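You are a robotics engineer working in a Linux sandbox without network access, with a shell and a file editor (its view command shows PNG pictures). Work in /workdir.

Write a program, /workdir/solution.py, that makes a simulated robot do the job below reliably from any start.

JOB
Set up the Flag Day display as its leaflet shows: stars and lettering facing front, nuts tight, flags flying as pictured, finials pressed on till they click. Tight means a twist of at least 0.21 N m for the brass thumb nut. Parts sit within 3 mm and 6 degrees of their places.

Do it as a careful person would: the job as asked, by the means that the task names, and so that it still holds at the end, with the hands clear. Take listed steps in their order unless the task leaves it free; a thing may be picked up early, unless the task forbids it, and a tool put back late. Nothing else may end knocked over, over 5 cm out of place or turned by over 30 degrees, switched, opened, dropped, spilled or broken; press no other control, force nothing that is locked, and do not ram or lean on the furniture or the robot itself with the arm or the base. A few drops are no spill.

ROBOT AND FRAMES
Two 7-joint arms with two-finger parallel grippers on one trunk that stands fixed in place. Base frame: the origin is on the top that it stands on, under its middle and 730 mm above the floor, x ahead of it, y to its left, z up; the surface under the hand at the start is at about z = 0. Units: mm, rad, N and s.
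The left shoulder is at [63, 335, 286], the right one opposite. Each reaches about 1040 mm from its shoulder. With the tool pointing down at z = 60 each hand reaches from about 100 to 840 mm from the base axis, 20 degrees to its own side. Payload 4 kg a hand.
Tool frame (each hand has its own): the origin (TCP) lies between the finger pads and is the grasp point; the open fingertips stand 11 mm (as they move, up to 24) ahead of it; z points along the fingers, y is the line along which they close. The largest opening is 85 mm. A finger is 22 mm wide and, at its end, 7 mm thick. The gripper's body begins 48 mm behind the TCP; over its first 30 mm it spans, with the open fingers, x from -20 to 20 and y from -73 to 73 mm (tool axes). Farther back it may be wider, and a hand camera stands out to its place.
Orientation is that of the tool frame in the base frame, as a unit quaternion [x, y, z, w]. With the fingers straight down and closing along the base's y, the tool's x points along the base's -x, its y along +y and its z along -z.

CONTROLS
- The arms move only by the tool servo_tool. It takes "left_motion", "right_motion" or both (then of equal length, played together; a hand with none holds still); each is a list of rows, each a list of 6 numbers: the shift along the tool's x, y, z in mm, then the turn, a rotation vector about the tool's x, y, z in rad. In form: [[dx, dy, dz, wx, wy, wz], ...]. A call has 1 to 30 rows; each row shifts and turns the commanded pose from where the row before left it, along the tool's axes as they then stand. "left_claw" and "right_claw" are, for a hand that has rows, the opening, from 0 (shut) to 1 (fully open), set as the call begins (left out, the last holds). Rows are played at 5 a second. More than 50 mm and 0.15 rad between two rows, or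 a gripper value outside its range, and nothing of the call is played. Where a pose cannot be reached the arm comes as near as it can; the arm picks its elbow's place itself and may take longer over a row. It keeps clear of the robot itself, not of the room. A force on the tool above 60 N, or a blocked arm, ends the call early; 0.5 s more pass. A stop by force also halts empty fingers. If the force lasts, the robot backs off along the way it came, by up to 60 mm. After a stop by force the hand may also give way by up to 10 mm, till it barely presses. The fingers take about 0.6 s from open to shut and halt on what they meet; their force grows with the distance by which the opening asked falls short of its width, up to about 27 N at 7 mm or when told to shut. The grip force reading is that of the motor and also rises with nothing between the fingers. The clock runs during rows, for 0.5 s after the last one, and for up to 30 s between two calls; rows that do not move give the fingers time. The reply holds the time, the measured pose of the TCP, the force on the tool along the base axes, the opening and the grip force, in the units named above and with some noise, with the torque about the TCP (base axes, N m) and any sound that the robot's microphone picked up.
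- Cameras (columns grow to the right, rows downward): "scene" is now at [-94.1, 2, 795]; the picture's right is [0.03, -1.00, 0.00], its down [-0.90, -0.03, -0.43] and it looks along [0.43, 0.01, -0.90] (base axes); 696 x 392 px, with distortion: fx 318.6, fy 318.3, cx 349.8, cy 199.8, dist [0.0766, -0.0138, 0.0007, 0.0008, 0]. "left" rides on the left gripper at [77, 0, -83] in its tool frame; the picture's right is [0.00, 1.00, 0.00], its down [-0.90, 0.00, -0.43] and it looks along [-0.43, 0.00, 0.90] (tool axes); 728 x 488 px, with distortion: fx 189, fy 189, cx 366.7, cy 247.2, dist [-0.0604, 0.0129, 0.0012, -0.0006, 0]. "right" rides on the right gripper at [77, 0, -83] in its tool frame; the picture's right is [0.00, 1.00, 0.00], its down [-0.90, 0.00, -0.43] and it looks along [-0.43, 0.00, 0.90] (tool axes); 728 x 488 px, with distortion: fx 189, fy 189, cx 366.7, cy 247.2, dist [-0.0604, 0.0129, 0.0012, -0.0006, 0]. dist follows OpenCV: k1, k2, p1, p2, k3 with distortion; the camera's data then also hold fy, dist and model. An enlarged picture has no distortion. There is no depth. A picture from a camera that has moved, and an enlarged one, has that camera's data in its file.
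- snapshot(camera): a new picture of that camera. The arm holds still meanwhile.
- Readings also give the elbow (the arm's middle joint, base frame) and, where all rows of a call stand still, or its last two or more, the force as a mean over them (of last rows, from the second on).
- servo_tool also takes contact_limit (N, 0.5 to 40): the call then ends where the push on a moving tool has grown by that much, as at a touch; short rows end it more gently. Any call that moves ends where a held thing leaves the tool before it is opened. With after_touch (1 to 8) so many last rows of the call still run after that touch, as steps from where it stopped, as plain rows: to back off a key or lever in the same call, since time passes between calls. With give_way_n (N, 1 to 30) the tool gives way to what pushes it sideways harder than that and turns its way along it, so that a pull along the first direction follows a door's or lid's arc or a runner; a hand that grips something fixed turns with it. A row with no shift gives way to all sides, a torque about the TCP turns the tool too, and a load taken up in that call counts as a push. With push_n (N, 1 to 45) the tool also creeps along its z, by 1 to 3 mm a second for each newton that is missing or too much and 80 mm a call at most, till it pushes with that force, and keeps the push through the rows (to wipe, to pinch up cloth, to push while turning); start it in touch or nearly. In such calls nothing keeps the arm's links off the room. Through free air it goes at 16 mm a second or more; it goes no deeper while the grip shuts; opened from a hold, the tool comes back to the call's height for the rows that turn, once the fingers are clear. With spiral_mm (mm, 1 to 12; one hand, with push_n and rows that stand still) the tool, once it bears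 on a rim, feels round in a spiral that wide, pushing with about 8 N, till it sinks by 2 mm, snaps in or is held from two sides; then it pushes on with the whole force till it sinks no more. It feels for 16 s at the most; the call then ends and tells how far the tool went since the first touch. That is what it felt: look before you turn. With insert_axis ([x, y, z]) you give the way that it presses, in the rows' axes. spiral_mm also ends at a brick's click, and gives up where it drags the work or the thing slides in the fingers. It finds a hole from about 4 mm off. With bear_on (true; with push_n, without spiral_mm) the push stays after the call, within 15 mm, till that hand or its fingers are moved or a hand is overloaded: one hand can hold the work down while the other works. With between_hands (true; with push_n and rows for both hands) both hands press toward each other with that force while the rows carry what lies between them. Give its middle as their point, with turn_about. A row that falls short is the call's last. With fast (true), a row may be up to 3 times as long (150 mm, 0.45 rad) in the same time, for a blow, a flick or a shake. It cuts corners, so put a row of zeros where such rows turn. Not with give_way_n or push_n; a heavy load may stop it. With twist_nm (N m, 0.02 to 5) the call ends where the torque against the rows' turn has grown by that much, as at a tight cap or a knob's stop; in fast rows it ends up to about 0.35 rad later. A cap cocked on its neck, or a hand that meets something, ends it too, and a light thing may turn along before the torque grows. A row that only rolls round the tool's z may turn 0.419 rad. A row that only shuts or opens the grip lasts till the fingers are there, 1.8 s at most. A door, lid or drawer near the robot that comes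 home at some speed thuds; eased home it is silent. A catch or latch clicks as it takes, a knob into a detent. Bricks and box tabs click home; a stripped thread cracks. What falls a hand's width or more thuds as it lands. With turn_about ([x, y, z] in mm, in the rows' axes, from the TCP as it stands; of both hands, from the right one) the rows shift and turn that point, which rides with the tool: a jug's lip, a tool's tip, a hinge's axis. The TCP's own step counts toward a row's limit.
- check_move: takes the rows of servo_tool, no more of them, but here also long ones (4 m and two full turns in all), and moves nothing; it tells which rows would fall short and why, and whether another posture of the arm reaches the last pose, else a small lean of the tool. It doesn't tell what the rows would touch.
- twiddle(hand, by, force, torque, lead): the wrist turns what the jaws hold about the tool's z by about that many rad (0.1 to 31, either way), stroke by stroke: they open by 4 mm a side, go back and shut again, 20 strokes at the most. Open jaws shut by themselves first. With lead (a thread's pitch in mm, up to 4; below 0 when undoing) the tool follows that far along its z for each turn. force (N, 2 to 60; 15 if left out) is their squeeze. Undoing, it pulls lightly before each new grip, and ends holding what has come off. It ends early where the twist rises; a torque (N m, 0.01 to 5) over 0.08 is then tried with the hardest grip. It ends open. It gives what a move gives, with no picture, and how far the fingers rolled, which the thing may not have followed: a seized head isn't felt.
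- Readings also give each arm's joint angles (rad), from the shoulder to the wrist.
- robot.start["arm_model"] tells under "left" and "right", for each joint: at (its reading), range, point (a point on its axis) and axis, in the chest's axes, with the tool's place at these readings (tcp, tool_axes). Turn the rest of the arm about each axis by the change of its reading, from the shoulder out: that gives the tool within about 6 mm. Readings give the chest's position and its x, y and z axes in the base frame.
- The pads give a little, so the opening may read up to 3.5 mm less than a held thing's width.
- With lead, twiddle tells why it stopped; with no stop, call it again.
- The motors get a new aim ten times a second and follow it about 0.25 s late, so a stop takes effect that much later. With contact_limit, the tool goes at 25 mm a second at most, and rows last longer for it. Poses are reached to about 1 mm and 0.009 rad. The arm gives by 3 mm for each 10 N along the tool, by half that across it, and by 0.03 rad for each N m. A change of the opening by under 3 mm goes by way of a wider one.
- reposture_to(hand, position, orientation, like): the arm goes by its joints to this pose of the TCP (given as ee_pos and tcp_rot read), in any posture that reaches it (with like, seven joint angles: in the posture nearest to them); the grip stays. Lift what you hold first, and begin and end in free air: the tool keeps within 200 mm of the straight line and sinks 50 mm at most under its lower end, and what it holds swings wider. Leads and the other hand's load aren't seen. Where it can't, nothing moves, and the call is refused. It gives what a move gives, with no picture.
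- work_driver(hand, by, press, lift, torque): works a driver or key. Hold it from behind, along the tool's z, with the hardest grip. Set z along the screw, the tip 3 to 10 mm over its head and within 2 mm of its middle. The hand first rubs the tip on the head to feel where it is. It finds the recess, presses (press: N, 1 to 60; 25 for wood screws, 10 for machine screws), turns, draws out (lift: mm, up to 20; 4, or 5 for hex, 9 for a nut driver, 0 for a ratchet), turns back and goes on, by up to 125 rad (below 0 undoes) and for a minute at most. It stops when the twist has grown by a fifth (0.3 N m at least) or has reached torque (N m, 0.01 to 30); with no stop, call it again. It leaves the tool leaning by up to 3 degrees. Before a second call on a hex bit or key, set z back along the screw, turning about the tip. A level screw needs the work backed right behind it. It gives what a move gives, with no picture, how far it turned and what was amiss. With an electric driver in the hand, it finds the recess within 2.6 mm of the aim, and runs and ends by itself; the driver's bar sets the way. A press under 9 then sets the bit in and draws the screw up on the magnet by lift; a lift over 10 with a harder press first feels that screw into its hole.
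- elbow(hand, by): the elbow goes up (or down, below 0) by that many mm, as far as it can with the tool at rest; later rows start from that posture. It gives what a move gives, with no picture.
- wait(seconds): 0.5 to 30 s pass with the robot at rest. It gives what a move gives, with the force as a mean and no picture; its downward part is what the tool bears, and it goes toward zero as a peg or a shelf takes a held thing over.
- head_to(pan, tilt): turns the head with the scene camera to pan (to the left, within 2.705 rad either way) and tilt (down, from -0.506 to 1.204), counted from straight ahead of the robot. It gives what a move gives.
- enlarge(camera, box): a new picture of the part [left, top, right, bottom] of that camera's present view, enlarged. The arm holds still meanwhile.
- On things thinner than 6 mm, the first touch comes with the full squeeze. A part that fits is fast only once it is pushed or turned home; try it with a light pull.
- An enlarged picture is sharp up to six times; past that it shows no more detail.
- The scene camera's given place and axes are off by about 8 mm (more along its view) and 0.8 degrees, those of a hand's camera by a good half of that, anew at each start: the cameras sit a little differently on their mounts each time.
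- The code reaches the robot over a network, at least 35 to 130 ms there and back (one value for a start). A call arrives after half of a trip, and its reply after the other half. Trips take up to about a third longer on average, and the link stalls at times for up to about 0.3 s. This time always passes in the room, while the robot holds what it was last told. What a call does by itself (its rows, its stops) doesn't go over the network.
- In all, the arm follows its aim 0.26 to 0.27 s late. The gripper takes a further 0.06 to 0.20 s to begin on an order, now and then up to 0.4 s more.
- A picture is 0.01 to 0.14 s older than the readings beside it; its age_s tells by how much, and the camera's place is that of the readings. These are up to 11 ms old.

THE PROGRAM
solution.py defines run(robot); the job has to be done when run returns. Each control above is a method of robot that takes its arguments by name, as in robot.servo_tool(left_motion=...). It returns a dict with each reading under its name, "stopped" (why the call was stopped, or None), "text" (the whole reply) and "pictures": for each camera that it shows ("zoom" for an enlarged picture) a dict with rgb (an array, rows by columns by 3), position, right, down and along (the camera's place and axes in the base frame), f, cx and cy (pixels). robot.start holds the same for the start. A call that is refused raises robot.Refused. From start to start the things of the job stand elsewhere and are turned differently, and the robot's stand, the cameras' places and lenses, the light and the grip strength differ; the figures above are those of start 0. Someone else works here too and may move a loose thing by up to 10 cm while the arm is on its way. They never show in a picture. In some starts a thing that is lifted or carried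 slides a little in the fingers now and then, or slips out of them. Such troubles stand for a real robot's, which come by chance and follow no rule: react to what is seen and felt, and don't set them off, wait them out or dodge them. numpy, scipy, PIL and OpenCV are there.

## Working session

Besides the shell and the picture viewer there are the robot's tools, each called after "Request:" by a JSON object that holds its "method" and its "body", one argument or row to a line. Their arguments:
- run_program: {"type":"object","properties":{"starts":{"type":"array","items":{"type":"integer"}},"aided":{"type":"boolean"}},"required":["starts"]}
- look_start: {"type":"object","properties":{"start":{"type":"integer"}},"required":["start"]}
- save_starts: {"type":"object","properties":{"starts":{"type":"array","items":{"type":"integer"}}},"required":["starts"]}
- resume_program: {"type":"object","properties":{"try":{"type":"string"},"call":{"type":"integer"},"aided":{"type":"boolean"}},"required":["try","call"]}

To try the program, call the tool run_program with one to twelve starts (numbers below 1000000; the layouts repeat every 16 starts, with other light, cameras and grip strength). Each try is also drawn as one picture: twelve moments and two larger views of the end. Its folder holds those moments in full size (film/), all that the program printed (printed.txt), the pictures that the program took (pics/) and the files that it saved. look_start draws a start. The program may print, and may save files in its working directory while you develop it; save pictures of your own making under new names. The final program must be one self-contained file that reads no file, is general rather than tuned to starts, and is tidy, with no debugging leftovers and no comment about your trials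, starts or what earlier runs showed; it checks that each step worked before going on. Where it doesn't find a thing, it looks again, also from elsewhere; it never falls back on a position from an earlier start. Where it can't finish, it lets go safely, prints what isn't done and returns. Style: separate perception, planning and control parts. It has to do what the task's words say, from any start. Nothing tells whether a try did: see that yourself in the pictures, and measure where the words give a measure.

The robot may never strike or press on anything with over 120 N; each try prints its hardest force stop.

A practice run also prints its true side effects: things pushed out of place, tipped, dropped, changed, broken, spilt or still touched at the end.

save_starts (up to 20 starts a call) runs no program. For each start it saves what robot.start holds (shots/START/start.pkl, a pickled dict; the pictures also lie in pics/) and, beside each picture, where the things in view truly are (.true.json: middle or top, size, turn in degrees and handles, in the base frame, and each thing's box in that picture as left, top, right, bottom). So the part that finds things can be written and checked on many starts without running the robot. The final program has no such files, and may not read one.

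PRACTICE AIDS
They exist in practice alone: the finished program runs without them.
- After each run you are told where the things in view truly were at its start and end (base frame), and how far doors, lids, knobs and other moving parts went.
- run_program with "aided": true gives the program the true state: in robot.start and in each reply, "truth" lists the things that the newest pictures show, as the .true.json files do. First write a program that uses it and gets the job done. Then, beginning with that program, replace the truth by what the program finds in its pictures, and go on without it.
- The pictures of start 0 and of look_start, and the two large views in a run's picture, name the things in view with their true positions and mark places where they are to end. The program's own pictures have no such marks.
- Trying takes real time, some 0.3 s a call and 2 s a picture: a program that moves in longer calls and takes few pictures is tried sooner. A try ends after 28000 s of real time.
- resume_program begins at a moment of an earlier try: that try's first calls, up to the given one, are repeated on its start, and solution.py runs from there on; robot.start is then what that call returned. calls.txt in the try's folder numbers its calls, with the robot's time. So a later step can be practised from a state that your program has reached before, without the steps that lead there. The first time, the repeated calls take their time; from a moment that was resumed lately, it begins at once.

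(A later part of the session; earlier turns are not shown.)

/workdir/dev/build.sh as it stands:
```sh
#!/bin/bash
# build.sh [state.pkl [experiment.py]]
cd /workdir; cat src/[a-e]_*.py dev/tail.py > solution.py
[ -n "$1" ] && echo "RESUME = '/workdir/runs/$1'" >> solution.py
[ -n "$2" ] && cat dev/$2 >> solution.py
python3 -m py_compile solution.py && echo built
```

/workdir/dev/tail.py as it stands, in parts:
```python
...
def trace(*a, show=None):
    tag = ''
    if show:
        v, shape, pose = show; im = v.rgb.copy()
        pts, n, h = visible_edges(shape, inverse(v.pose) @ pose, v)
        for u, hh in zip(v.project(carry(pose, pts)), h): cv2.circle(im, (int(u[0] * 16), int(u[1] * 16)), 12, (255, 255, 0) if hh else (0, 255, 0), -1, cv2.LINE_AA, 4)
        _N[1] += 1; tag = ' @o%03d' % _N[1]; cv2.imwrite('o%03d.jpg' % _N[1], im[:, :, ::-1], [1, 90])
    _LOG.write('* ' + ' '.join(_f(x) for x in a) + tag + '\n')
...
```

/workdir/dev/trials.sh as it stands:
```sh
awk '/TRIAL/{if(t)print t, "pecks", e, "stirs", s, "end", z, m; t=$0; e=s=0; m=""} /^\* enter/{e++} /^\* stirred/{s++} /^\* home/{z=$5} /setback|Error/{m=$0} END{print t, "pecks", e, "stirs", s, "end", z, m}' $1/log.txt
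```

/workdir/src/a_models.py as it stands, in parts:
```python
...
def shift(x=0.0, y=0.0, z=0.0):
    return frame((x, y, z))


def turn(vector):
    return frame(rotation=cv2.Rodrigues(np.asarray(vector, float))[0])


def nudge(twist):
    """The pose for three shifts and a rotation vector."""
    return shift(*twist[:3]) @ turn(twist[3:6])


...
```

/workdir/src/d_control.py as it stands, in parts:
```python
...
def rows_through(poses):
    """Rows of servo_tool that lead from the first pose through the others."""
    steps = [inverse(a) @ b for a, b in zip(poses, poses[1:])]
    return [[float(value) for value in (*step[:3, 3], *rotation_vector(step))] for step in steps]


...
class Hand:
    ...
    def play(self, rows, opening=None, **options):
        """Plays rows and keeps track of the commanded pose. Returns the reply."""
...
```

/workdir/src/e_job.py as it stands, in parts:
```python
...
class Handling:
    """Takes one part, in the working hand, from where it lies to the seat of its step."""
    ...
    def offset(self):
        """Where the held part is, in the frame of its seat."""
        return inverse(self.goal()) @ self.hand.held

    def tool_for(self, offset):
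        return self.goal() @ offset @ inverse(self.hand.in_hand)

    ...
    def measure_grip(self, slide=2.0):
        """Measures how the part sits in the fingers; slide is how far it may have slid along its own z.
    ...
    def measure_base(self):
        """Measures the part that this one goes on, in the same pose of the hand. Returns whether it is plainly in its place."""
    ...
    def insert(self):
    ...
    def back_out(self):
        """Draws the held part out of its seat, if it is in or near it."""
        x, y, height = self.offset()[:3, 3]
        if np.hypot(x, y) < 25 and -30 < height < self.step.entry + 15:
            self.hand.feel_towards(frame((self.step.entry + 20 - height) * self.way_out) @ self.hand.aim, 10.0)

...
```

```bash
cd /workdir; sed -n 1,373p src/a_models.py
```

```text
"""Sets up the Flag Day display in the order of its leaflet.

Parts of this file: geometry, models of the kit, perception, planning, control, the job.
Lengths are in mm and angles in rad; a pose is a 4 x 4 matrix, in the base frame unless said otherwise.
"""
from contextlib import suppress
from dataclasses import dataclass, field, replace
from functools import cached_property
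from itertools import product

import cv2
import numpy as np
from scipy.optimize import linear_sum_assignment
from scipy.spatial.transform import Rotation

# ======================================================================================
# Geometry
# ======================================================================================

X, Y, Z = np.eye(3)
DEG = np.pi / 180
LEVEL = np.eye(4)


def frame(position=(0, 0, 0), rotation=np.eye(3)):
    pose = np.eye(4)
    pose[:3, :3], pose[:3, 3] = rotation, position
    return pose


def shift(x=0.0, y=0.0, z=0.0):
    return frame((x, y, z))


def turn(vector):
    return frame(rotation=cv2.Rodrigues(np.asarray(vector, float))[0])


def nudge(twist):
    """The pose for three shifts and a rotation vector."""
    return shift(*twist[:3]) @ turn(twist[3:6])


def inverse(pose):
    return frame(-pose[:3, :3].T @ pose[:3, 3], pose[:3, :3].T)


def carry(pose, points):
    return np.asarray(points, float) @ pose[:3, :3].T + pose[:3, 3]


def carry_each(poses, points):
    """The points as each of the poses carries them: an array of poses by points by 3."""
    return points @ poses[:, :3, :3].transpose(0, 2, 1) + poses[:, None, :3, 3]


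def rotation_vector(pose):
    return Rotation.from_matrix(pose[:3, :3]).as_rotvec()


def angle_between(a, b):
    return np.linalg.norm(rotation_vector(inverse(a) @ b))


def distance(a, b):
    return np.linalg.norm(a[:3, 3] - b[:3, 3])


def blend(a, b, share):
    """The pose at that share of the straight way from a to b."""
    rotation = (a @ turn(share * rotation_vector(inverse(a) @ b)))[:3, :3]
    return frame(a[:3, 3] + share * (b[:3, 3] - a[:3, 3]), rotation)


def from_axes(position, axes):
    left, _, right = np.linalg.svd(np.transpose(axes))
    return frame(position, left @ right)


def on_table(x, y, yaw=0.0):
    return shift(x, y) @ turn(yaw * Z)


def heading(pose):
    return np.arctan2(pose[1, 0], pose[0, 0])


def upright(pose):
    return pose[2, 2] > 0.65


def unit(vector):
    return vector / (np.linalg.norm(vector, axis=-1, keepdims=True) + 1e-12)


@dataclass(eq=False)
class Box:
    pose: np.ndarray
    half: np.ndarray

    @staticmethod
    def spanning(xs, ys, zs):
        ends = np.array([xs, ys, zs], float)
        return Box(frame(ends.mean(axis=1)), np.abs(ends[:, 1] - ends[:, 0]) / 2)

    @staticmethod
    def along(start, end, radius):
        """The box around a link."""
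        axis = unit(end - start)
        side = unit(np.cross(axis, (0.01, 1.0, 0.0)))
        pose = from_axes((start + end) / 2, (side, np.cross(axis, side), axis))
        return Box(pose, radius + Z * np.linalg.norm(end - start) / 2)

    def moved(self, pose):
        return type(self)(pose @ self.pose, self.half)

    def corners(self):
        return carry(self.pose, np.array(list(product((-1, 1), repeat=3))) * self.half)

    def gaps(self, points):
        """How far the points lie outside the box; below zero inside it."""
        return signed_length(np.abs(carry(inverse(self.pose), points)) - self.half)

    def crossing(self, eye, points):
        """At which shares of the way from the eye to each point the ray enters and leaves the box."""
        back = inverse(self.pose)
        start = carry(back, eye)
        ray = carry(back, points) - start + 1e-9
        a, b = (-self.half - start) / ray, (self.half - start) / ray
        return np.minimum(a, b).max(axis=1), np.minimum(np.maximum(a, b).min(axis=1), 0.995)

    def hides(self, eye, points):
        enter, leave = self.crossing(eye, points)
        return (0 < enter) & (enter < leave)


class Drum(Box):
    """The cylinder about y that fits into the box."""

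    def gaps(self, points):
        local = carry(inverse(self.pose), points)
        beyond = np.stack([np.hypot(local[..., 0], local[..., 2]), np.abs(local[..., 1])], axis=-1) - self.half[:2]
        return signed_length(beyond)

    def hides(self, eye, points):
        shares = np.linspace(*self.crossing(eye, points), 12, axis=1)
        inside = self.gaps(eye + shares[..., None] * (points - eye)[:, None]) < 0
        return super().hides(eye, points) & inside.any(axis=1)


def signed_length(beyond):
    return np.linalg.norm(np.maximum(beyond, 0), axis=-1) + np.minimum(beyond.max(axis=-1), 0)


def ring(radius, z=0.0, count=36):
    angle = np.linspace(0, 2 * np.pi, count, endpoint=False)
    return np.c_[radius * np.cos(angle), radius * np.sin(angle), np.full(count, z)]


def oblong(dx, dy):
    return np.array([(-dx, -dy, 0), (dx, -dy, 0), (dx, dy, 0), (-dx, dy, 0)], float)


def lathe(*profile, count=36):
    """The points of a convex body of revolution, from (z, radius) pairs."""
    return np.vstack([ring(radius, z, count) for z, radius in profile])


def block(xs, ys, zs):
    return Box.spanning(xs, ys, zs).corners()


def balls(radius, xs, ys, zs):
    return np.array([(*centre, radius) for centre in product(xs, ys, zs)], float)


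# ======================================================================================
# Models of the kit, the room and the hand
# A part's origin is the middle of its underside; x runs to the display's right, y to its back.
# ======================================================================================

FOOT_TOP, PLINTH_HEIGHT, EAR_HEIGHT, DOME_RADIUS = 17.8, 12.0, 14.0, 64.0
STUD_X, STUD_Y, STUD_TOP, STUD_HOLE = 98.0, 12.0, 54.0, 3.65
SLOT_Y, SLOT_HALF, SLOT_DEPTH = -40.0, (50.6, 3.3), 12.0
PLAQUE_HALF, PLAQUE_HEIGHT, HOLDER_FLOOR, HOLDER_TOP = 50.0, 42.0, 5.0, 16.0
NUT_HEIGHT, THREAD_LENGTH, THREAD_PITCH, TIGHT = 14.0, 7.3, 1.0, 0.21
FINIAL_HEIGHT, FINIAL_SOCKET = 34.0, 10.0
STAFF_RADIUS, SOCKET_RADIUS, SOCKET_DEPTH, RACK_FLOOR, RACK_TOP = 4.0, 4.2, 30.0, 10.0, 36.0
STAFF_LENGTH = {"white": 180.0, "blue": 165.0, "red": 150.0}
BANNER_LENGTH, BANNER_HEIGHT, BANNER_DROP = 74.0, 48.0, 16.0
SAG = 2 * DEG       # a flag leans this much towards its banner, in the rack and in its socket
RACK_PITCH, RACK_ORDER = 56.0, ("white", "blue", "blue", "red", "red")
LEAFLET_HALF, LEAFLET_SLANT, LEAFLET_LEAN = 210.0, 297.0, 25 * DEG
LEAFLET_TO_WALL = 205.0     # at the least, since its prop stands between them

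# The arch's sockets in the leaflet's order: staff colour, lean to the right, y. Banners fly to the side they lean to.
SOCKETS = [("white", 0.0, 15.0), ("blue", 22 * DEG, 0.0), ("blue", -22 * DEG, 0.0),
           ("red", 44 * DEG, -15.0), ("red", -44 * DEG, -15.0)]


def socket_mouth(lean, y):
    """A socket's mouth in the arch's frame, with z out of the socket and x the way its banner flies."""
    return shift(y=y) @ turn(lean * Y) @ shift(z=DOME_RADIUS) @ turn((np.pi if lean < 0 else 0.0) * Z)


def sagged(pose, pivot):
    """A flag's pose once it has leant over about that height of its staff."""
    return pose @ shift(z=pivot) @ turn(SAG * Y) @ shift(z=-pivot)


def finial_seat(colour):
    """Where a finial sits, in the frame of the flag of that colour."""
    return shift(z=STAFF_LENGTH[colour] - FINIAL_SOCKET)


def rack_slot(number):
    """Where a flag stands in the rack, whose origin is under the first flag and whose x is the way the banners fly."""
    return sagged(shift(0, -number * RACK_PITCH, RACK_FLOOR), 100)


@dataclass(eq=False)
class Shape:
    """What a kind of thing looks like and how much room it takes, in its own frame."""
    name: str
    colour: str
    pieces: list                                    # convex point sets that make up its outline
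    boxes: list                                     # its bulk as an obstacle
    balls: np.ndarray = None                        # its bulk when carried
    holes: list = field(default_factory=list)       # rims of dark holes, anticlockwise seen from outside
    creases: list = field(default_factory=list)     # rims of faces that show within the outline, likewise
    falls: list = field(default_factory=list)       # how else it can lie on the table; the nearest to standing first
    period: float = 2 * np.pi                       # the turn about z after which its outline repeats

    @cached_property
    def points(self):
        return np.vstack(self.pieces)

    @cached_property
    def middle(self):
        return (self.points.min(axis=0) + self.points.max(axis=0)) / 2

    @cached_property
    def reach(self):
        return np.linalg.norm(self.points - self.middle, axis=1).max()

    @property
    def height(self):
        return self.points[:, 2].max()


def foot_shape():
    slot, top = oblong(*SLOT_HALF) + (0, SLOT_Y, FOOT_TOP), oblong(125, 55) + (0, 0, FOOT_TOP)
    studs = [Box.spanning((x - 3, x + 3), (STUD_Y - 3, STUD_Y + 3), (FOOT_TOP, STUD_TOP)) for x in (-STUD_X, STUD_X)]
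    body = Box.spanning((-125, 125), (-55, 55), (0, FOOT_TOP))
    return Shape("foot", "iron", [body.corners()], [body] + studs, holes=[slot], creases=[top], period=np.pi)


def stud_holes(z):
    return [ring(STUD_HOLE, z) + (x, 0, 0) for x in (-STUD_X, STUD_X)]


def plinth_shape():
    body = Box.spanning((-116, 116), (-29, 29), (0, PLINTH_HEIGHT))
    return Shape("plinth", "red", [body.corners()], [body], balls(7, np.linspace(-110, 110, 15), (-23, 0, 23), [7]),
                 stud_holes(PLINTH_HEIGHT), period=np.pi)


def arch_shape():
    angle = np.linspace(0, np.pi, 41)
    dome = np.array([(DOME_RADIUS * np.cos(a), y, DOME_RADIUS * np.sin(a)) for a in angle for y in (-27, 27)])
    ears = Box.spanning((-112, 112), (-18, 18), (0, EAR_HEIGHT))
    drum = Drum(np.eye(4), np.array([DOME_RADIUS, 27, DOME_RADIUS]))
    sockets = [carry(socket_mouth(lean, y), ring(SOCKET_RADIUS, -1.8)) for _, lean, y in SOCKETS]
    bulk = np.vstack([balls(8, np.linspace(-105, 105, 15), (-11, 11), [8]), balls(14, (-48, -16, 16, 48), (-14, 14), [15]),
                      balls(24, (-20, 20), [0], [38])])
    return Shape("arch", "blue", [dome, ears.corners()], [ears, drum], bulk, stud_holes(EAR_HEIGHT) + sockets,
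                 period=np.pi)


def nut_shape():
    wheel = carry(turn(15 * DEG * Z), lathe((3.3, 14), (NUT_HEIGHT - 0.3, 14), (NUT_HEIGHT, 13.7), count=12))
    falls = [shift(z=13.7) @ turn(90 * DEG * Y), shift(z=NUT_HEIGHT) @ turn(np.pi * Y)]
    return Shape("nut", "gold", [wheel, lathe((0, 8), (3.3, 8), count=24)], [Box.spanning((-12, 12), (-12, 12), (0, NUT_HEIGHT))],
                 balls(7, (-6, 6), (-6, 6), [7]), falls=falls, period=30 * DEG)


def plaque_shape(hidden=0.0):
    """The plaque, or what shows of it above that height. Its corners are a little rounded."""
    body = Box.spanning((-PLAQUE_HALF, PLAQUE_HALF), (-3, 3), (hidden, PLAQUE_HEIGHT))
    outline = np.vstack([block((-PLAQUE_HALF + x, PLAQUE_HALF - x), (-3, 3), (hidden + z, PLAQUE_HEIGHT)) for x, z in ((0, 1), (1, 0))])
    on_end = [shift(z=PLAQUE_HALF) @ turn(sense * 90 * DEG * Y) for sense in (1, -1)]
    flat = [shift(z=3) @ turn(sense * 90 * DEG * X) for sense in (1, -1)]
    return Shape("plaque", "white", [outline], [body], balls(4, np.linspace(-46, 46, 9), [0], (4, 21, 38)),
                 creases=[oblong(PLAQUE_HALF, 3) + PLAQUE_HEIGHT * Z], falls=on_end + flat, period=np.pi)


def flag_shape(colour):
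    top, r = STAFF_LENGTH[colour], STAFF_RADIUS
    staff = lathe((0, 2.45), (0.4, 3.2), (1.5, r), (top - 1.5, r), (top - 0.4, 3.2), (top, 2.45))
    low, high = top - BANNER_DROP - BANNER_HEIGHT, top - BANNER_DROP
    boxes = [Box.spanning((-r, r), (-r, r), (0, top)), Box.spanning((r, r + BANNER_LENGTH), (-1, 1), (low, high))]
    bulk = np.vstack([balls(r, [0], [0], np.linspace(r, top - r, 16)),
                      balls(4, np.linspace(12, BANNER_LENGTH, 6), [0], np.linspace(low + 4, high - 4, 4))])
    return Shape(colour + " flag", colour, [staff], boxes, bulk, creases=[ring(2.45, top)])


def finial_shape():
    pieces = [lathe((0, 7.5), (13.5, 7.5), (15, 5.5)),
              lathe((16, 5.5), (18, 7.3), (20, 8.0), (23, 7.4), (27, 5.4), (31, 3.1), (FINIAL_HEIGHT, 1.0))]
    return Shape("finial", "gold", pieces, [Box.spanning((-7, 7), (-7, 7), (0, FINIAL_HEIGHT))],
                 balls(7, [0], [0], (7, 17, 27)), falls=[shift(z=7.5) @ turn(88.6 * DEG * Y)], period=0.0)


def leaflet_shape():
    sheet = Box.spanning((-LEAFLET_HALF, LEAFLET_HALF), (0, 3), (0, LEAFLET_SLANT)).moved(turn(-LEAFLET_LEAN * X))
    prop = Box.spanning((-LEAFLET_HALF, LEAFLET_HALF), (70, 190), (0, 150))
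    return Shape("leaflet", "white", [sheet.corners()], [sheet, prop])


FOOT, PLINTH, ARCH, NUT, FINIAL, LEAFLET = (make() for make in (foot_shape, plinth_shape, arch_shape, nut_shape,
                                                                finial_shape, leaflet_shape))
PLAQUE, PLAQUE_IN_HOLDER = plaque_shape(), plaque_shape(HOLDER_TOP - HOLDER_FLOOR)
FLAGS = {colour: flag_shape(colour) for colour in STAFF_LENGTH}

KIT = {PLINTH: 1, ARCH: 1, NUT: 2, PLAQUE: 1, FINIAL: 5} | {shape: RACK_ORDER.count(colour) for colour, shape in FLAGS.items()}


def standing(shape):
    """What shows of a part as the kit is laid out, and its pose over the table."""
    return (PLAQUE_IN_HOLDER, shift(z=HOLDER_FLOOR)) if shape is PLAQUE else (shape, LEVEL)


def ways_to_lie(shape):
    return [standing(shape)] + [(shape, rest) for rest in shape.falls]


RACK = Box.spanning((-27, 21), (-4 * RACK_PITCH - 33, 33), (0, RACK_TOP))
HOLDER = Box.spanning((-62, 62), (-18, 18), (0, HOLDER_TOP + 3))

TOOL_DOWN = turn(np.pi * Y)
FULL_OPENING, WRIST_BACK, CAMERA_AT = 85.0, 309.0, (77.0, 0.0, -83.0)
TRUNK = [Box.spanning((-50, 50), (-50, 50), (0, 45)), Box.spanning((-110, 92), (-27, 27), (60, 112)),
         Box.spanning((-18, 18), (-18, 18), (0, 720)).moved(shift(-8, 0, 110) @ turn(-16 * DEG * Y)),
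         Box.spanning((-220, -50), (-70, 70), (740, 900))]


def fingertip(opening):
    """How far the fingertips stand ahead of the TCP."""
    return np.interp(opening, (0, 15, 29, 45, 59, 72, 85), (24.3, 24.4, 23.7, 21.8, 19.0, 15.5, 11.0))


def hand_balls(opening):
    """The bulk of the gripper with its cameras, in the tool frame."""
    tip, y = fingertip(opening), opening / 2

    def pair(radius, xs, side, zs):
        return balls(radius, xs, (-side, side), zs)

    return np.vstack([pair(3.5, (-7.5, 0, 7.5), y + 3.5, [tip - 3.5]), pair(6, (-5, 5), y + 6, (tip - 11, tip - 21, tip - 31)),
                      pair(9, (-4, 4), y + 19, [tip - 48]), pair(9, (-9, 9), y + 4, [tip - 50]),
                      pair(13, [0], 31 + 0.65 * y, [tip - 65]), pair(14, [0], 45 + y / 3, [-68]), pair(21, [0], 14, [-69]),
                      pair(17, [-42], 10, (-93, -114)), pair(25, [81], 8, [-101]), pair(27, [55], 26, [-160]),
                      balls(41, [0], [0], (-108, -140))])


def hand_boxes(opening):
    """What the hand hides from its own camera, in the tool frame."""
    tip, y = fingertip(opening), opening / 2
    boxes = [Box.spanning((-21, 21), (-45, 45), (-85, -48))]
    for side in (-1, 1):
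        boxes.append(Box.spanning((-12, 12), (side * (y + 0.3), side * (y + 13)), (tip - 40, tip + 0.7)))
        boxes.append(Box.spanning((-19, 19), (side * (y + 0.3), side * (y + 40)), (-80, tip - 33)))
    return boxes
```

```bash
cd /workdir; cut -c1-200 runs/045*/log.txt | sed -n 1,70p; diff src_041/e_job.py src/e_job.py
```

```text
* TRIAL 0 <0.00 0.00 0.00 | 0.00 0.00 0.00>
63 servo {lim: 4.0} 5r[-0.35 -0.24 17.0] r t155 p[254.9 20.7 77.2] F[0.0 0.3 -0.9] w58.2 g32 
64 servo {lim: 3.0} 17r[0.01 0.0 11.5] r t159 p[255.2 20.2 66.2] F[1.0 0.9 -0.9] w58.2 g33 
* enter [0.0, 0.0] <0.37 -0.02 27.50 | 0.16 -0.11 0.07>
65 servo {lim: 6.0} 11r[-0.16 -0.01 24.7] r t161 p[255.8 20.6 52.6] F[1.0 -0.2 -0.9] w58.2 g32  row 8 (right) TOUCH
66 servo {lim: 4.0} 26r[-0.06 -0.01 19.87] r t163 p[255.8 20.7 53.0] F[0.6 -0.5 0.9] w58.2 g33  row 4 (right) TOUCH
* home <-0.40 0.55 14.30 | 0.00 0.22 0.23>
67 servo  28r[-0.24 0.19 2.59] r t169 p[255.4 20.6 52.6] F[0.3 -0.2 4.9] w58.2 g32 
* stirred <-0.48 -0.02 13.90 | 0.00 0.22 -0.09>
68 servo {lim: 6.0} 5r[0.01 -0.0 8.68] r t170 p[255.3 20.6 52.0] F[1.1 2.0 0.0] w58.2 g32  row 3 (right) TOUCH
69 servo {lim: 4.7} 26r[0.02 -0.0 19.28] r t171 p[255.3 20.6 52.2] F[-0.9 0.2 0.9] w58.2 g33  row 4 (right) TOUCH
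* home <-0.49 -0.12 13.50 | 0.00 0.22 -0.01>
70 servo  28r[0.08 -0.25 2.6] r t178 p[255.2 20.6 52.2] F[2.1 0.5 4.2] w58.2 g33 
* stirred <-0.36 0.11 13.50 | 0.16 0.05 -0.09>
71 servo {lim: 6.0} 5r[0.01 -0.0 7.88] r t179 p[255.2 20.6 52.0] F[1.4 -0.4 0.6] w58.2 g33  row 3 (right) TOUCH
72 servo {lim: 5.4} 26r[0.02 -0.0 19.28] r t180 p[255.2 20.6 52.1] F[1.4 -0.4 0.7] w58.2 g32  row 6 (right) TOUCH
* home <-0.36 0.05 13.40 | 0.00 0.06 -0.09>
73 servo  28r[-0.14 0.43 2.6] r t187 p[255.2 20.6 52.1] F[1.0 2.5 2.8] w58.2 g33 
* stirred <-0.50 -0.37 13.40 | 0.00 0.06 -0.09>
74 servo {lim: 6.0} 5r[0.01 -0.0 7.78] r t188 p[255.2 20.6 52.0] F[-0.3 0.8 0.7] w58.2 g32  row 3 (right) TOUCH
75 servo {lim: 6.1} 26r[0.02 -0.0 19.28] r t189 p[255.2 20.6 52.1] F[-0.2 0.5 0.7] w58.2 g32  row 5 (right) TOUCH
* home <-0.44 -0.37 13.40 | -0.00 -0.10 -0.09>
76 servo  28r[0.16 -0.03 2.6] r t196 p[255.2 20.6 52.1] F[1.0 3.1 2.2] w58.2 g32 
* stirred <-0.29 -0.31 13.40 | -0.00 -0.10 -0.09>
77 servo {lim: 6.0} 5r[0.01 -0.0 7.78] r t197 p[255.2 20.6 52.0] F[1.2 0.4 0.8] w58.2 g32  row 3 (right) TOUCH
78 servo {lim: 6.8} 26r[0.02 -0.0 19.28] r t198 p[255.2 20.6 52.1] F[0.1 0.5 1.2] w58.2 g32  row 7 (right) TOUCH
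* home <-0.29 -0.31 13.40 | -0.00 -0.10 -0.09>
79 servo  28r[0.15 0.06 2.6] r t205 p[255.1 20.6 51.9] F[2.4 -0.5 5.1] w58.2 g33 
* stirred <-0.20 -0.39 13.20 | 0.16 0.05 -0.09>
80 servo {lim: 6.0} 5r[0.01 -0.0 7.78] r t206 p[255.2 20.6 51.9] F[-0.4 1.8 0.9] w58.2 g33  row 3 (right) TOUCH
81 servo {lim: 7.5} 25r[0.02 -0.0 19.18] r t208 p[255.2 20.6 52.0] F[0.6 0.5 0.4] w58.2 g33  row 7 (right) TOUCH
* home <-0.14 -0.35 13.30 | -0.00 -0.10 -0.09>
82 servo  28r[0.14 0.21 2.6] r t214 p[255.1 20.6 51.9] F[2.1 0.6 4.1] w58.2 g32 
* stirred <-0.03 -0.55 13.20 | 0.24 -0.03 -0.09>
83 servo {lim: 6.0} 5r[0.01 -0.0 7.68] r t215 p[255.1 20.6 51.9] F[3.7 1.4 0.5] w58.2 g33  row 3 (right) TOUCH
84 servo {lim: 8.2} 25r[0.02 -0.0 19.18] r t217 p[255.1 20.6 52.0] F[3.2 1.8 -0.3] w58.2 g33  row 7 (right) TOUCH
* home <0.03 -0.55 13.30 | 0.24 -0.19 -0.09>
85 servo  28r[0.49 1.01 2.6] r t223 p[255.2 20.5 51.1] F[-0.8 0.5 1.9] w58.2 g32 
* stirred <0.68 -1.56 12.40 | -0.09 -0.35 -0.17>
86 servo {lim: 6.0} 5r[0.01 -0.0 7.67] r t224 p[255.3 20.5 50.4] F[0.6 2.2 -0.6] w58.2 g33  row 3 (right) TOUCH
87 servo {lim: 8.9} 24r[0.02 0.0 17.67] r t227 p[255.4 20.7 49.8] F[1.1 0.8 -2.3] w58.2 g32  row 8 (right) TOUCH
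* home <0.55 -1.30 11.10 | 0.07 -0.51 -0.17>
* setback the plinth does not come home
* torque [-0.03, -0.04, -0.03]
88 servo {lim: 10.0} 11r[-0.05 -0.0 -45.1] r t229 p[255.4 21.1 95.3] F[-0.3 -0.3 -1.0] w58.2 g32 
* TRIAL 1 <0.21 0.49 0.00 | -0.00 0.00 0.08>
89 servo {lim: 4.0} 5r[-0.29 -1.96 16.96] r t231 p[253.1 20.6 80.1] F[0.8 0.6 2.9] w58.2 g33 
90 servo {lim: 3.0} 21r[0.01 0.0 11.5] r t233 p[253.2 20.7 78.9] F[0.0 -0.4 -0.9] w58.2 g33  row 7 (right) TOUCH
* enter [0.0, 0.0] <0.04 -1.44 40.20 | 0.32 -0.27 -0.09>
91 servo {lim: 3.0} 21r[0.03 0.72 12.48] r t235 p[253.7 19.3 78.3] F[-1.1 0.0 -0.5] w58.2 g32  row 9 (right) TOUCH
* enter [-0.02, 0.72] <1.46 -1.19 39.59 | -0.17 -0.26 -0.09>
92 servo  3r[-0.02 -0.0 -18.0] r t236 p[253.6 20.2 96.9] F[-0.6 -0.5 -1.2] w58.2 g32 
93 enlar {'right' 'box': [53 0 663 408]}
* in hand <-0.60 -0.57 0.05 | 0.03 3.31 0.06> fit[sup 1.00/1.00 n 176 v [-0.04 -0.57  0.02] mr [ 0.6 57.8  1.1] sd [0.09 0.08 0.1 ]] @o001
94 enlar {'right' 'box': [139 62 556 342]}
* base [-0.17, 0.3, 0.0] fit[sup 0.98/0.98 n 64 v [-0.16  0.3   0.  ] mr [0.  0.  0.4] sd [0.19 0.23 0.  ]] @o002
95 servo {lim: 4.0} 5r[1.19 1.3 18.08] r t238 p[255.0 20.2 78.3] F[-0.6 0.3 -1.4] w58.2 g33 
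96 servo {lim: 3.0} 18r[0.68 0.01 11.48] r t242 p[255.0 20.4 67.5] F[-0.2 2.7 0.3] w58.2 g33 
* enter [0.0, 0.0] <1.00 -0.55 28.83 | 0.28 0.28 -0.04>
97 servo {lim: 6.0} 11r[0.95 -0.26 24.69] r t244 p[255.2 20.2 60.7] F[0.2 1.1 1.1] w58.2 g32  row 5 (right) TOUCH
98 servo {lim: 4.0} 30r[1.26 -0.19 27.99] r t245 p[255.1 20.2 60.7] F[0.7 -0.2 2.0] w58.2 g32  row 4 (right) TOUCH
* home <0.70 -0.24 22.03 | 0.11 0.28 -0.05>
99 servo  28r[-0.3 0.02 2.63] r t252 p[255.4 20.2 60.6] F[-0.2 2.6 5.5] w58.2 g33 
* stirred <0.68 -0.18 21.93 | 0.04 0.21 -0.21>
100 servo {lim: 6.0} 8r[0.96 0.01 16.38] r t253 p[255.3 20.2 60.6] F[0.4 2.7 0.9] w58.2 g33  row 3 (right) TOUCH
101 servo {lim: 4.7} 29r[1.64 0.02 27.86] r t254 p[255.3 20.2 60.7] F[0.3 2.1 -1.5] w58.2 g33  row 4 (right) TOUCH
* home <0.64 -0.25 22.03 | 0.12 0.29 -0.13>
102 servo  28r[0.78 0.15 2.56] r t260 p[255.3 20.1 60.6] F[1.9 1.5 4.7] w58.2 g33 
* stirred <1.37 -0.38 21.93 | 0.12 0.29 -0.13>
103 servo {lim: 6.0} 8r[0.96 0.01 16.38] r t261 p[255.2 20.1 60.7] F[0.2 3.3 0.4] w58.2 g32  row 2 (right) TOUCH
424a425
>         leeway = 12.0 if self.shape in (PLAQUE, *FLAGS.values()) else 5.0       # how far it may have slid in the fingers unseen
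446a448,449
>                 if height > mouth + leeway:
>                     raise Setback(f"something is in the way of the {self.step.name}")
448c451
<             if abs(mouth - height) > 0.9:
---
>             if abs(mouth - height) > 0.9 and self.shape not in (PLINTH, ARCH):      # these two rock on their studs
464a468,469
>         push = self.hand.reading("force") @ self.goal()[:3, :2]
>         self.hand.in_hand = self.hand.in_hand @ shift(*-np.clip(0.3 * push, -1, 1))      # yields to a push from the side
472c477
<         hand, leeway = self.hand, 9.0 if self.shape in FLAGS.values() else 2.5       # a staff may have slid in the fingers unseen
---
>         hand, leeway = self.hand, 9.0 if self.shape in FLAGS.values() else 4.0       # a staff may have slid in the fingers unseen
511c516
<         if self.offset()[2, 3] > 2 or not touched:
---
>         if not touched or np.linalg.norm(self.offset()[:3, 3]) > 2.5:
```

```bash
cd /workdir; tail -1 runs/045*/log.txt; for d in runs/03[4-9]_* runs/041_*; do awk -v d=$(basename $d) '/^\* plan /{p=$3" "$4} /^\* stirred/{n[p]++} END{s=""; for(k in n) s=s" "k":"n[k]; if(s!="") print d, s}' $d/log.txt; done; ls -d runs/03[4-9]_* runs/041_* | wc -l; grep -n "class HoleSearch" -A32 src/c_planning.py
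```

```text
END real 470 s
036_start108  :7
039_start115  left blue:1 plinth right:1
039_start116  plinth right:1
039_start118  arch left:1 left red:1
039_start120  white flag:2 plinth right:1
039_start122  arch right:1
039_start123  arch right:3
039_start124  arch right:1
041_start126  arch right:1
041_start128  plinth right:1
041_start130  arch right:1
041_start131  plinth right:5
041_start133  plinth right:2
041_start134  plinth right:15
041_start136  plinth right:1
43
505:class HoleSearch:
506-    """Where to try next for a hole that should lie at (0, 0), given where it was not."""
507-
508-    def __init__(self):
509-        self.spots = np.array(list(product(np.arange(-5, 5.01, 0.2), repeat=2)))
510-        far = np.linalg.norm(self.spots, axis=1)
511-        self.belief, self.errors = (1 + (far / 1.2) ** 2) ** -2.5, []
512-        self.aim = np.zeros(2)
513-
514-    def missed_at(self, spot):
515-        self.belief *= 1 - 0.9 * np.exp(-(np.linalg.norm(self.spots - spot, axis=1) / 0.8) ** 4)
516-        self.errors.append(spot - self.aim)
517-        side = int(np.sqrt(len(self.spots)))
518-        best = self.spots[cv2.GaussianBlur(self.belief.reshape(side, side), (0, 0), 2.5).argmax()]
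519-        self.aim = best - np.clip(np.sum(self.errors, axis=0) / (len(self.errors) + 1), -1.5, 1.5)
520-
521-
522-def plan_all(arms, tolls, steps, things, room):
523-    """The best plan for each of the steps, which take the same kind of part, with each of the things; and their costs.
524-    tolls tells for each arm what it costs to bring it into play."""
525-    grips = steps[0].grips
526-    plans, least = {}, np.full((len(steps), len(things)), np.inf)
527-    for arm, other in zip(arms, reversed(arms)):
528-        parked = other.boxes(other.parked)
529-        picks = [pick_reaches(arm, steps[0], [grip.tool for grip in grips], thing, room.boxes(without=thing) + parked) for thing in things]
530-        to_pick = np.array([[tolls[arm.side] + grip.cost + pick.cost for grip, pick in zip(grips, row)] for row in picks])
531-        usable = np.flatnonzero(np.isfinite(to_pick).any(axis=0))
532-        for i, step in enumerate(steps if len(usable) else []):
533-            costs = to_pick[:, usable] + [seat.cost for seat in seat_reaches(arm, step, [grips[k].tool for k in usable], room.boxes() + parked)]
534-            for j in np.flatnonzero(costs.min(axis=1) < least[i]):
535-                best, least[i, j] = usable[costs[j].argmin()], costs[j].min()
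536-                plans[i, j] = Plan(arm, step, things[j], grips[best], picks[j][best], least[i, j])
537-    return plans, least
```

```bash
cd /workdir; cat > dev/x5.py <<'EOF'
_PAR = {}
def _stir(self):
    yaw, sway, deep = _PAR['p']; height, beats = self.offset()[2, 3], np.arange(1, 29)
    fade = np.minimum(1, (28 - beats) / 3)
    sways = sway * fade * np.sin(beats * np.pi / 4) * np.array([np.cos(0.13 * beats), np.sin(0.13 * beats)])
    offsets = [shift(x, y, height - min(0.4 * beat, deep + 0.04 * beat)) @ turn(yaw * f * np.sin(0.55 * beat) * Z) for x, y, beat, f in zip(*sways, beats, fade)]
    self.hand.play(rows_through([self.hand.aim] + [self.tool_for(offset) for offset in offsets]))
Handling.stir = _stir
_home = Handling.slide_home
def _biased(self):
    self.hand.in_hand = self.hand.in_hand @ _PAR['bias']; return _home(self)
Handling.slide_home = _biased
def experiment(job):
    H = job.handling; h = H.hand; rng = np.random.default_rng(2)
    for k in range(8):
        bias = nudge((*rng.normal(0, 0.6, 2), 0, 0, 0, rng.normal(0, 0.004)))
        for p in ((0.005, 1.3, 1.5), (0.02, 1.3, 0.8), (0.03, 2.2, 0.8)):
            _PAR.update(p=p, bias=bias); trace('TRIAL', k, p)
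            try: H.insert()
            except Setback as e: trace('setback', e)
            H.back_out(); H.measure_grip(); H.measure_base()
EOF
dev/build.sh 041_start134/state_62.pkl x5.py
```

```text
built
```

Request:
{"method": "resume_program", "body": {
  "try": "041_start134",
  "call": 62
}}

```text
start 134: the program ran to its end; ended at 770 s after 285 calls; force stops 0; side effects: fan plinth is still touched; picture: runs/046_start134/film.png
truly, at the start (base frame, mm): cast iron foot middle [244.0, 20.0, 27.0], turned -87.0 degrees; red plinth middle [279.0, 251.0, 6.0], turned 9.0 degrees; starred arch middle [323.0, 366.0, 32.0], turned -176.0 degrees; red-staffed tin flag middle [146.0, -273.0, 84.0], turned -77.0 degrees; blue-staffed tin flag middle [255.0, -247.0, 91.0], turned -77.0 degrees; white-staffed tin flag middle [364.0, -222.0, 99.0], turned -77.0 degrees; blue-staffed tin flag middle [310.0, -234.0, 91.0], turned -77.0 degrees; red-staffed tin flag middle [201.0, -260.0, 84.0], turned -77.0 degrees; flag day plaque middle [410.0, 62.0, 26.0], turned -95.0 degrees; gilt finial middle [115.0, 218.0, 17.0], turned -176.0 degrees; gilt finial middle [71.0, 38.0, 17.0], turned 95.0 degrees; gilt finial middle [145.0, 53.0, 17.0], turned -178.0 degrees; gilt finial middle [143.0, 7.0, 17.0], turned 89.0 degrees; gilt finial middle [150.0, -74.0, 17.0], turned -179.0 degrees; brass thumb nut middle [377.0, 156.0, 7.0], turned 169.0 degrees; brass thumb nut middle [351.0, 40.0, 7.0], turned -176.0 degrees
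truly, at the end (base frame, mm): cast iron foot middle [244.0, 20.0, 27.0], turned -87.0 degrees; red plinth middle [256.0, 18.0, 83.0], turned 93.0 degrees; starred arch middle [323.0, 366.0, 32.0], turned -176.0 degrees; red-staffed tin flag middle [146.0, -273.0, 84.0], turned -77.0 degrees; blue-staffed tin flag middle [255.0, -247.0, 91.0], turned -77.0 degrees; white-staffed tin flag middle [364.0, -222.0, 99.0], turned -77.0 degrees; blue-staffed tin flag middle [310.0, -234.0, 91.0], turned -77.0 degrees; red-staffed tin flag middle [201.0, -260.0, 84.0], turned -77.0 degrees; flag day plaque middle [410.0, 62.0, 26.0], turned -95.0 degrees; gilt finial middle [115.0, 218.0, 17.0], turned -176.0 degrees; gilt finial middle [71.0, 38.0, 17.0], turned 95.0 degrees; gilt finial middle [145.0, 53.0, 17.0], turned -178.0 degrees; gilt finial middle [143.0, 7.0, 17.0], turned 89.0 degrees; gilt finial middle [150.0, -74.0, 17.0], turned -179.0 degrees; brass thumb nut middle [377.0, 156.0, 7.0], turned 169.0 degrees; brass thumb nut middle [351.0, 40.0, 7.0], turned -176.0 degrees
```

```bash
cd /workdir; bash dev/trials.sh runs/046*; grep -E "^\* (home|stirred|in hand|TRIAL)" runs/046*/log.txt | cut -c1-70 | head -90; tail -1 runs/046*/log.txt
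```

```text
* TRIAL 0 (0.005, 1.3, 1.5) pecks 1 stirs 0 end -0.31 
* TRIAL 0 (0.02, 1.3, 0.8) pecks 2 stirs 1 end -0.59 
* TRIAL 0 (0.03, 2.2, 0.8) pecks 5 stirs 1 end -0.77 
* TRIAL 1 (0.005, 1.3, 1.5) pecks 1 stirs 1 end -0.67 
* TRIAL 1 (0.02, 1.3, 0.8) pecks 1 stirs 1 end -0.49 
* TRIAL 1 (0.03, 2.2, 0.8) pecks 3 stirs 7 end -0.74 
* TRIAL 2 (0.005, 1.3, 1.5) pecks 2 stirs 1 end -0.42 
* TRIAL 2 (0.02, 1.3, 0.8) pecks 5 stirs 0 end -0.28 
* TRIAL 2 (0.03, 2.2, 0.8) pecks 2 stirs 2 end -0.26 
* TRIAL 3 (0.005, 1.3, 1.5) pecks 4 stirs 1 end -0.09 
* TRIAL 3 (0.02, 1.3, 0.8) pecks 5 stirs 0 end -0.12 
* TRIAL 3 (0.03, 2.2, 0.8) pecks 2 stirs 1 end 0.10 
* TRIAL 4 (0.005, 1.3, 1.5) pecks 3 stirs 0 end 0.35 
* TRIAL 4 (0.02, 1.3, 0.8) pecks 1 stirs 0 end 0.38 
* TRIAL 4 (0.03, 2.2, 0.8) pecks 1 stirs 1 end 0.20 
* TRIAL 5 (0.005, 1.3, 1.5) pecks 1 stirs 3 end 0.22 
* TRIAL 5 (0.02, 1.3, 0.8) pecks 1 stirs 0 end 0.04 
* TRIAL 5 (0.03, 2.2, 0.8) pecks 1 stirs 0 end -0.02 
* TRIAL 6 (0.005, 1.3, 1.5) pecks 1 stirs 3 end 0.11 
* TRIAL 6 (0.02, 1.3, 0.8) pecks 1 stirs 0 end 0.04 
* TRIAL 6 (0.03, 2.2, 0.8) pecks 1 stirs 1 end 0.28 
* TRIAL 7 (0.005, 1.3, 1.5) pecks 1 stirs 0 end 0.18 
* TRIAL 7 (0.02, 1.3, 0.8) pecks 1 stirs 0 end 0.02 
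* TRIAL 7 (0.03, 2.2, 0.8) pecks 1 stirs 0 end 0.06 
* TRIAL 0 (0.005, 1.3, 1.5)
* home <0.52 -0.41 -0.31 | -0.01 -0.59 -0.19>
* in hand <0.09 0.29 0.02 | 0.02 0.97 0.18> fit[sup 0.99/0.98 n 169 v 
* TRIAL 0 (0.02, 1.3, 0.8)
* home <-0.06 -0.17 17.01 | -0.16 0.23 -0.04>
* stirred <0.24 -0.26 15.31 | 0.16 0.22 -0.11>
* home <0.48 -0.30 -0.59 | 0.07 -0.18 -0.04>
* in hand <0.24 0.55 0.02 | 0.00 0.73 0.08> fit[sup 1.00/1.00 n 173 v 
* TRIAL 0 (0.03, 2.2, 0.8)
* in hand <0.04 0.01 0.01 | 0.06 -0.04 0.01> fit[sup 1.00/1.00 n 173 v
* home <0.27 -0.45 22.03 | -0.03 0.35 0.02>
* stirred <0.60 -0.45 19.64 | -0.05 -0.30 0.10>
* home <0.51 0.01 -0.77 | 0.12 0.02 0.10>
* in hand <-1.20 1.19 0.01 | 0.02 0.52 0.12> fit[sup 1.00/1.00 n 175 v
* TRIAL 1 (0.005, 1.3, 1.5)
* home <-1.33 0.68 6.63 | -0.04 -0.27 0.26>
* stirred <-0.79 0.44 4.85 | 0.21 0.13 0.27>
* home <-0.44 0.50 -0.67 | 0.12 -0.27 0.18>
* in hand <1.31 -0.66 0.06 | -0.06 1.11 -0.17> fit[sup 0.99/0.99 n 178
* TRIAL 1 (0.02, 1.3, 0.8)
* home <-0.70 0.79 7.80 | -0.03 -0.05 0.11>
* stirred <-0.76 0.46 6.31 | -0.10 0.36 0.11>
* home <-0.62 1.16 -0.49 | -0.10 0.36 -0.05>
* in hand <1.60 -1.02 0.03 | -0.06 0.28 -0.25> fit[sup 1.00/1.00 n 182
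* TRIAL 1 (0.03, 2.2, 0.8)
* in hand <-0.01 -0.01 0.02 | 0.02 0.00 -0.02> fit[sup 1.00/1.00 n 182
* home <-0.94 1.02 21.56 | 0.09 0.39 0.23>
* stirred <-0.88 1.08 21.56 | 0.25 0.22 0.16>
* home <-0.88 1.14 21.56 | 0.41 0.22 0.24>
* stirred <-0.88 1.08 21.46 | 0.25 0.22 0.16>
* home <-0.88 1.10 21.46 | 0.57 0.21 0.17>
* stirred <-0.78 0.98 21.46 | 0.25 0.22 0.16>
* home <-0.78 1.02 21.45 | 0.09 0.23 0.15>
* stirred <-0.68 0.97 21.36 | 0.25 0.22 0.16>
* home <-0.68 0.91 21.35 | 0.09 0.23 0.15>
* stirred <-0.68 0.98 21.26 | 0.25 0.22 -0.00>
* home <-0.68 0.98 21.26 | 0.25 0.22 -0.00>
* stirred <-0.58 0.93 21.26 | 0.42 0.22 0.00>
* home <-0.61 0.96 21.27 | 0.50 0.30 0.00>
* stirred <-0.65 0.79 19.35 | 0.01 0.15 -0.09>
* home <-0.66 0.99 -0.74 | 0.02 0.47 -0.09>
* in hand <1.58 -1.24 0.03 | -0.08 0.21 0.02> fit[sup 1.00/1.00 n 183 
* TRIAL 2 (0.005, 1.3, 1.5)
* home <-0.79 1.03 7.08 | -0.07 0.52 -0.03>
* stirred <-0.90 0.26 5.68 | 0.01 0.44 -0.03>
* home <-1.19 0.95 -0.42 | -0.07 0.52 -0.03>
* in hand <0.28 -0.40 0.02 | 0.01 0.09 -0.11> fit[sup 1.00/1.00 n 184 
* TRIAL 2 (0.02, 1.3, 0.8)
* in hand <0.01 0.02 0.02 | 0.01 -0.01 -0.01> fit[sup 1.00/1.00 n 183 
* home <-1.33 0.79 -0.28 | -0.06 0.27 0.13>
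* in hand <0.97 -0.42 0.02 | 0.01 0.01 -0.09> fit[sup 1.00/1.00 n 184 
* TRIAL 2 (0.03, 2.2, 0.8)
* home <-1.24 0.62 21.34 | 0.04 0.36 -0.11>
* stirred <-1.41 0.91 21.14 | 0.26 0.27 0.47>
* home <-1.19 0.59 20.84 | 0.27 0.43 0.47>
* stirred <-1.08 0.86 18.14 | 0.18 0.19 0.46>
* home <-0.96 0.48 -0.26 | -0.06 0.12 0.13>
* in hand <0.37 -0.99 0.05 | 0.06 1.08 -0.19> fit[sup 1.00/1.00 n 187 
* TRIAL 3 (0.005, 1.3, 1.5)
* in hand <0.00 -0.03 0.03 | 0.07 0.07 -0.02> fit[sup 1.00/1.00 n 188 
* home <-1.40 0.67 21.22 | 0.05 0.46 -0.03>
* stirred <-1.16 0.16 18.72 | 0.05 0.29 -0.11>
* home <-1.08 0.32 -0.09 | -0.03 0.38 -0.11>
* in hand <0.23 -0.79 0.03 | 0.06 0.21 0.04> fit[sup 0.99/0.99 n 188 v
* TRIAL 3 (0.02, 1.3, 0.8)
* in hand <-0.04 0.03 0.02 | -0.00 -0.03 0.01> fit[sup 1.00/1.00 n 188
* home <-1.36 0.42 -0.12 | 0.03 0.55 -0.15>
* in hand <1.42 -0.79 0.03 | -0.01 0.08 0.06> fit[sup 0.99/0.99 n 188 
* TRIAL 3 (0.03, 2.2, 0.8)
* home <-1.00 0.66 21.20 | -0.06 0.71 -0.13>
* stirred <-0.78 0.14 18.40 | 0.17 0.30 -0.12>
* home <-0.83 0.51 0.10 | 0.09 0.22 -0.05>
* in hand <0.32 -0.67 0.03 | 0.01 0.30 0.04> fit[sup 1.00/1.00 n 191 v
* TRIAL 4 (0.005, 1.3, 1.5)
* in hand <-0.04 0.03 0.02 | -0.00 -0.00 -0.00> fit[sup 1.00/1.00 n 19
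* home <-0.94 0.32 0.35 | -0.08 0.53 0.10>
* in hand <0.34 0.45 0.02 | 0.04 0.05 -0.12> fit[sup 1.00/1.00 n 191 v
* TRIAL 4 (0.02, 1.3, 0.8)
* home <-0.55 0.07 0.38 | -0.04 0.58 0.05>
* in hand <-0.04 0.75 0.02 | -0.01 0.18 -0.11> fit[sup 0.99/0.99 n 190
* TRIAL 4 (0.03, 2.2, 0.8)
* home <-0.89 0.34 20.70 | -0.13 0.68 0.21>
* stirred <-0.65 0.69 19.20 | 0.03 0.35 0.14>
* home <-0.06 0.52 0.20 | 0.19 0.35 0.15>
* in hand <0.24 0.97 0.02 | -0.02 -0.00 -0.10> fit[sup 0.99/0.99 n 190
* TRIAL 5 (0.005, 1.3, 1.5)
* home <-0.44 0.71 21.32 | 0.01 0.68 -0.31>
* stirred <0.44 -0.01 19.63 | 0.04 -0.22 0.18>
* home <0.18 0.54 12.33 | 0.14 0.02 0.03>
* stirred <0.22 0.43 12.12 | 0.14 0.19 0.03>
END real 834 s
```

```bash
cd /workdir; cat > dev/x5.py <<'EOF'
_PAR = {}
def _stir(self):
    yaw, sway, deep, rock = _PAR['p']; (*spot, height), beats = self.offset()[:3, 3], np.arange(1, 29); _PAR['n'] += 1; ph = 1.9 * _PAR['n']
    fade = np.minimum(1, (28 - beats) / 3)
    sways = 0.6 * np.array(spot)[:, None] + sway * fade * np.sin(beats * np.pi / 4) * np.array([np.cos(0.13 * beats + ph), np.sin(0.13 * beats + ph)])
    offsets = [shift(x, y, height - min(0.4 * beat, deep + 0.04 * beat)) @ turn(yaw * f * np.sin(0.55 * beat) * Z + rock * f * np.sin(0.33 * beat + ph) * Y) for x, y, beat, f in zip(*sways, beats, fade)]
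    self.hand.play(rows_through([self.hand.aim] + [self.tool_for(offset) for offset in offsets]))
Handling.stir = _stir
_home = Handling.slide_home
def _biased(self):
    self.hand.in_hand = self.hand.in_hand @ _PAR['bias']; return _home(self)
Handling.slide_home = _biased
def experiment(job):
    H = job.handling; h = H.hand; rng = np.random.default_rng(3)
    for k in range(14):
        bias = nudge((*rng.normal(0, 0.7, 2), 0, 0, 0, rng.normal(0, 0.005)))
        for p in ((0.015, 1.3, 1.2, 0), (0.015, 1.3, 1.2, 0.015), (0.008, 0.9, 1.2, 0.015)):
            _PAR.update(p=p, bias=bias, n=0); trace('TRIAL', k, p)
            try: H.insert()
            except Setback as e: trace('setback', e)
            H.back_out(); H.measure_grip(); H.measure_base()
EOF
dev/build.sh 041_start134/state_62.pkl x5.py
```

```text
built
```

Request:
{"method": "resume_program", "body": {
  "try": "041_start134",
  "call": 62
}}

```text
start 134: the program ran to its end; ended at 2615 s after 939 calls; force stops 0; side effects: fan plinth is still touched; picture: runs/047_start134/film.png
truly, at the start (base frame, mm): cast iron foot middle [244.0, 20.0, 27.0], turned -87.0 degrees; red plinth middle [279.0, 251.0, 6.0], turned 9.0 degrees; starred arch middle [323.0, 366.0, 32.0], turned -176.0 degrees; red-staffed tin flag middle [146.0, -273.0, 84.0], turned -77.0 degrees; blue-staffed tin flag middle [255.0, -247.0, 91.0], turned -77.0 degrees; white-staffed tin flag middle [364.0, -222.0, 99.0], turned -77.0 degrees; blue-staffed tin flag middle [310.0, -234.0, 91.0], turned -77.0 degrees; red-staffed tin flag middle [201.0, -260.0, 84.0], turned -77.0 degrees; flag day plaque middle [410.0, 62.0, 26.0], turned -95.0 degrees; gilt finial middle [115.0, 218.0, 17.0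], turned -176.0 degrees; gilt finial middle [71.0, 38.0, 17.0], turned 95.0 degrees; gilt finial middle [145.0, 53.0, 17.0], turned -178.0 degrees; gilt finial middle [143.0, 7.0, 17.0], turned 89.0 degrees; gilt finial middle [150.0, -74.0, 17.0], turned -179.0 degrees; brass thumb nut middle [377.0, 156.0, 7.0], turned 169.0 degrees; brass thumb nut middle [351.0, 40.0, 7.0], turned -176.0 degrees
truly, at the end (base frame, mm): cast iron foot middle [244.0, 21.0, 27.0], turned -87.0 degrees; red plinth middle [256.0, 19.0, 80.0], turned 93.0 degrees; starred arch middle [323.0, 366.0, 32.0], turned -176.0 degrees; red-staffed tin flag middle [146.0, -273.0, 84.0], turned -77.0 degrees; blue-staffed tin flag middle [255.0, -247.0, 91.0], turned -77.0 degrees; white-staffed tin flag middle [364.0, -222.0, 99.0], turned -77.0 degrees; blue-staffed tin flag middle [310.0, -234.0, 91.0], turned -77.0 degrees; red-staffed tin flag middle [201.0, -260.0, 84.0], turned -77.0 degrees; flag day plaque middle [410.0, 62.0, 26.0], turned -95.0 degrees; gilt finial middle [115.0, 218.0, 17.0], turned -176.0 degrees; gilt finial middle [71.0, 38.0, 17.0], turned 95.0 degrees; gilt finial middle [145.0, 53.0, 17.0], turned -178.0 degrees; gilt finial middle [143.0, 7.0, 17.0], turned 89.0 degrees; gilt finial middle [150.0, -74.0, 17.0], turned -179.0 degrees; brass thumb nut middle [377.0, 156.0, 7.0], turned 169.0 degrees; brass thumb nut middle [351.0, 40.0, 7.0], turned -176.0 degrees
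```

```bash
cd /workdir; bash dev/trials.sh runs/047* | awk '{k=$4$5$6$7; s[k]=s[k]" "$11($14!=""?"F":"")} END{for(k in s) print k, s[k]}'; tail -1 runs/047*/log.txt
```

```text
(0.015,1.3,1.2,0.015)  0 0 1 2 0 3 7F 7F 7F 7F 7F 7F 7F 7F
(0.015,1.3,1.2,0)  0 1 7F 4 7F 0 7F 7F 7F 7F 7F 7F 7F 7F
(0.008,0.9,1.2,0.015)  0 7F 7F 0 4 3 7F 7F 7F 7F 7F 7F 7F 7F
END real 2640 s
```

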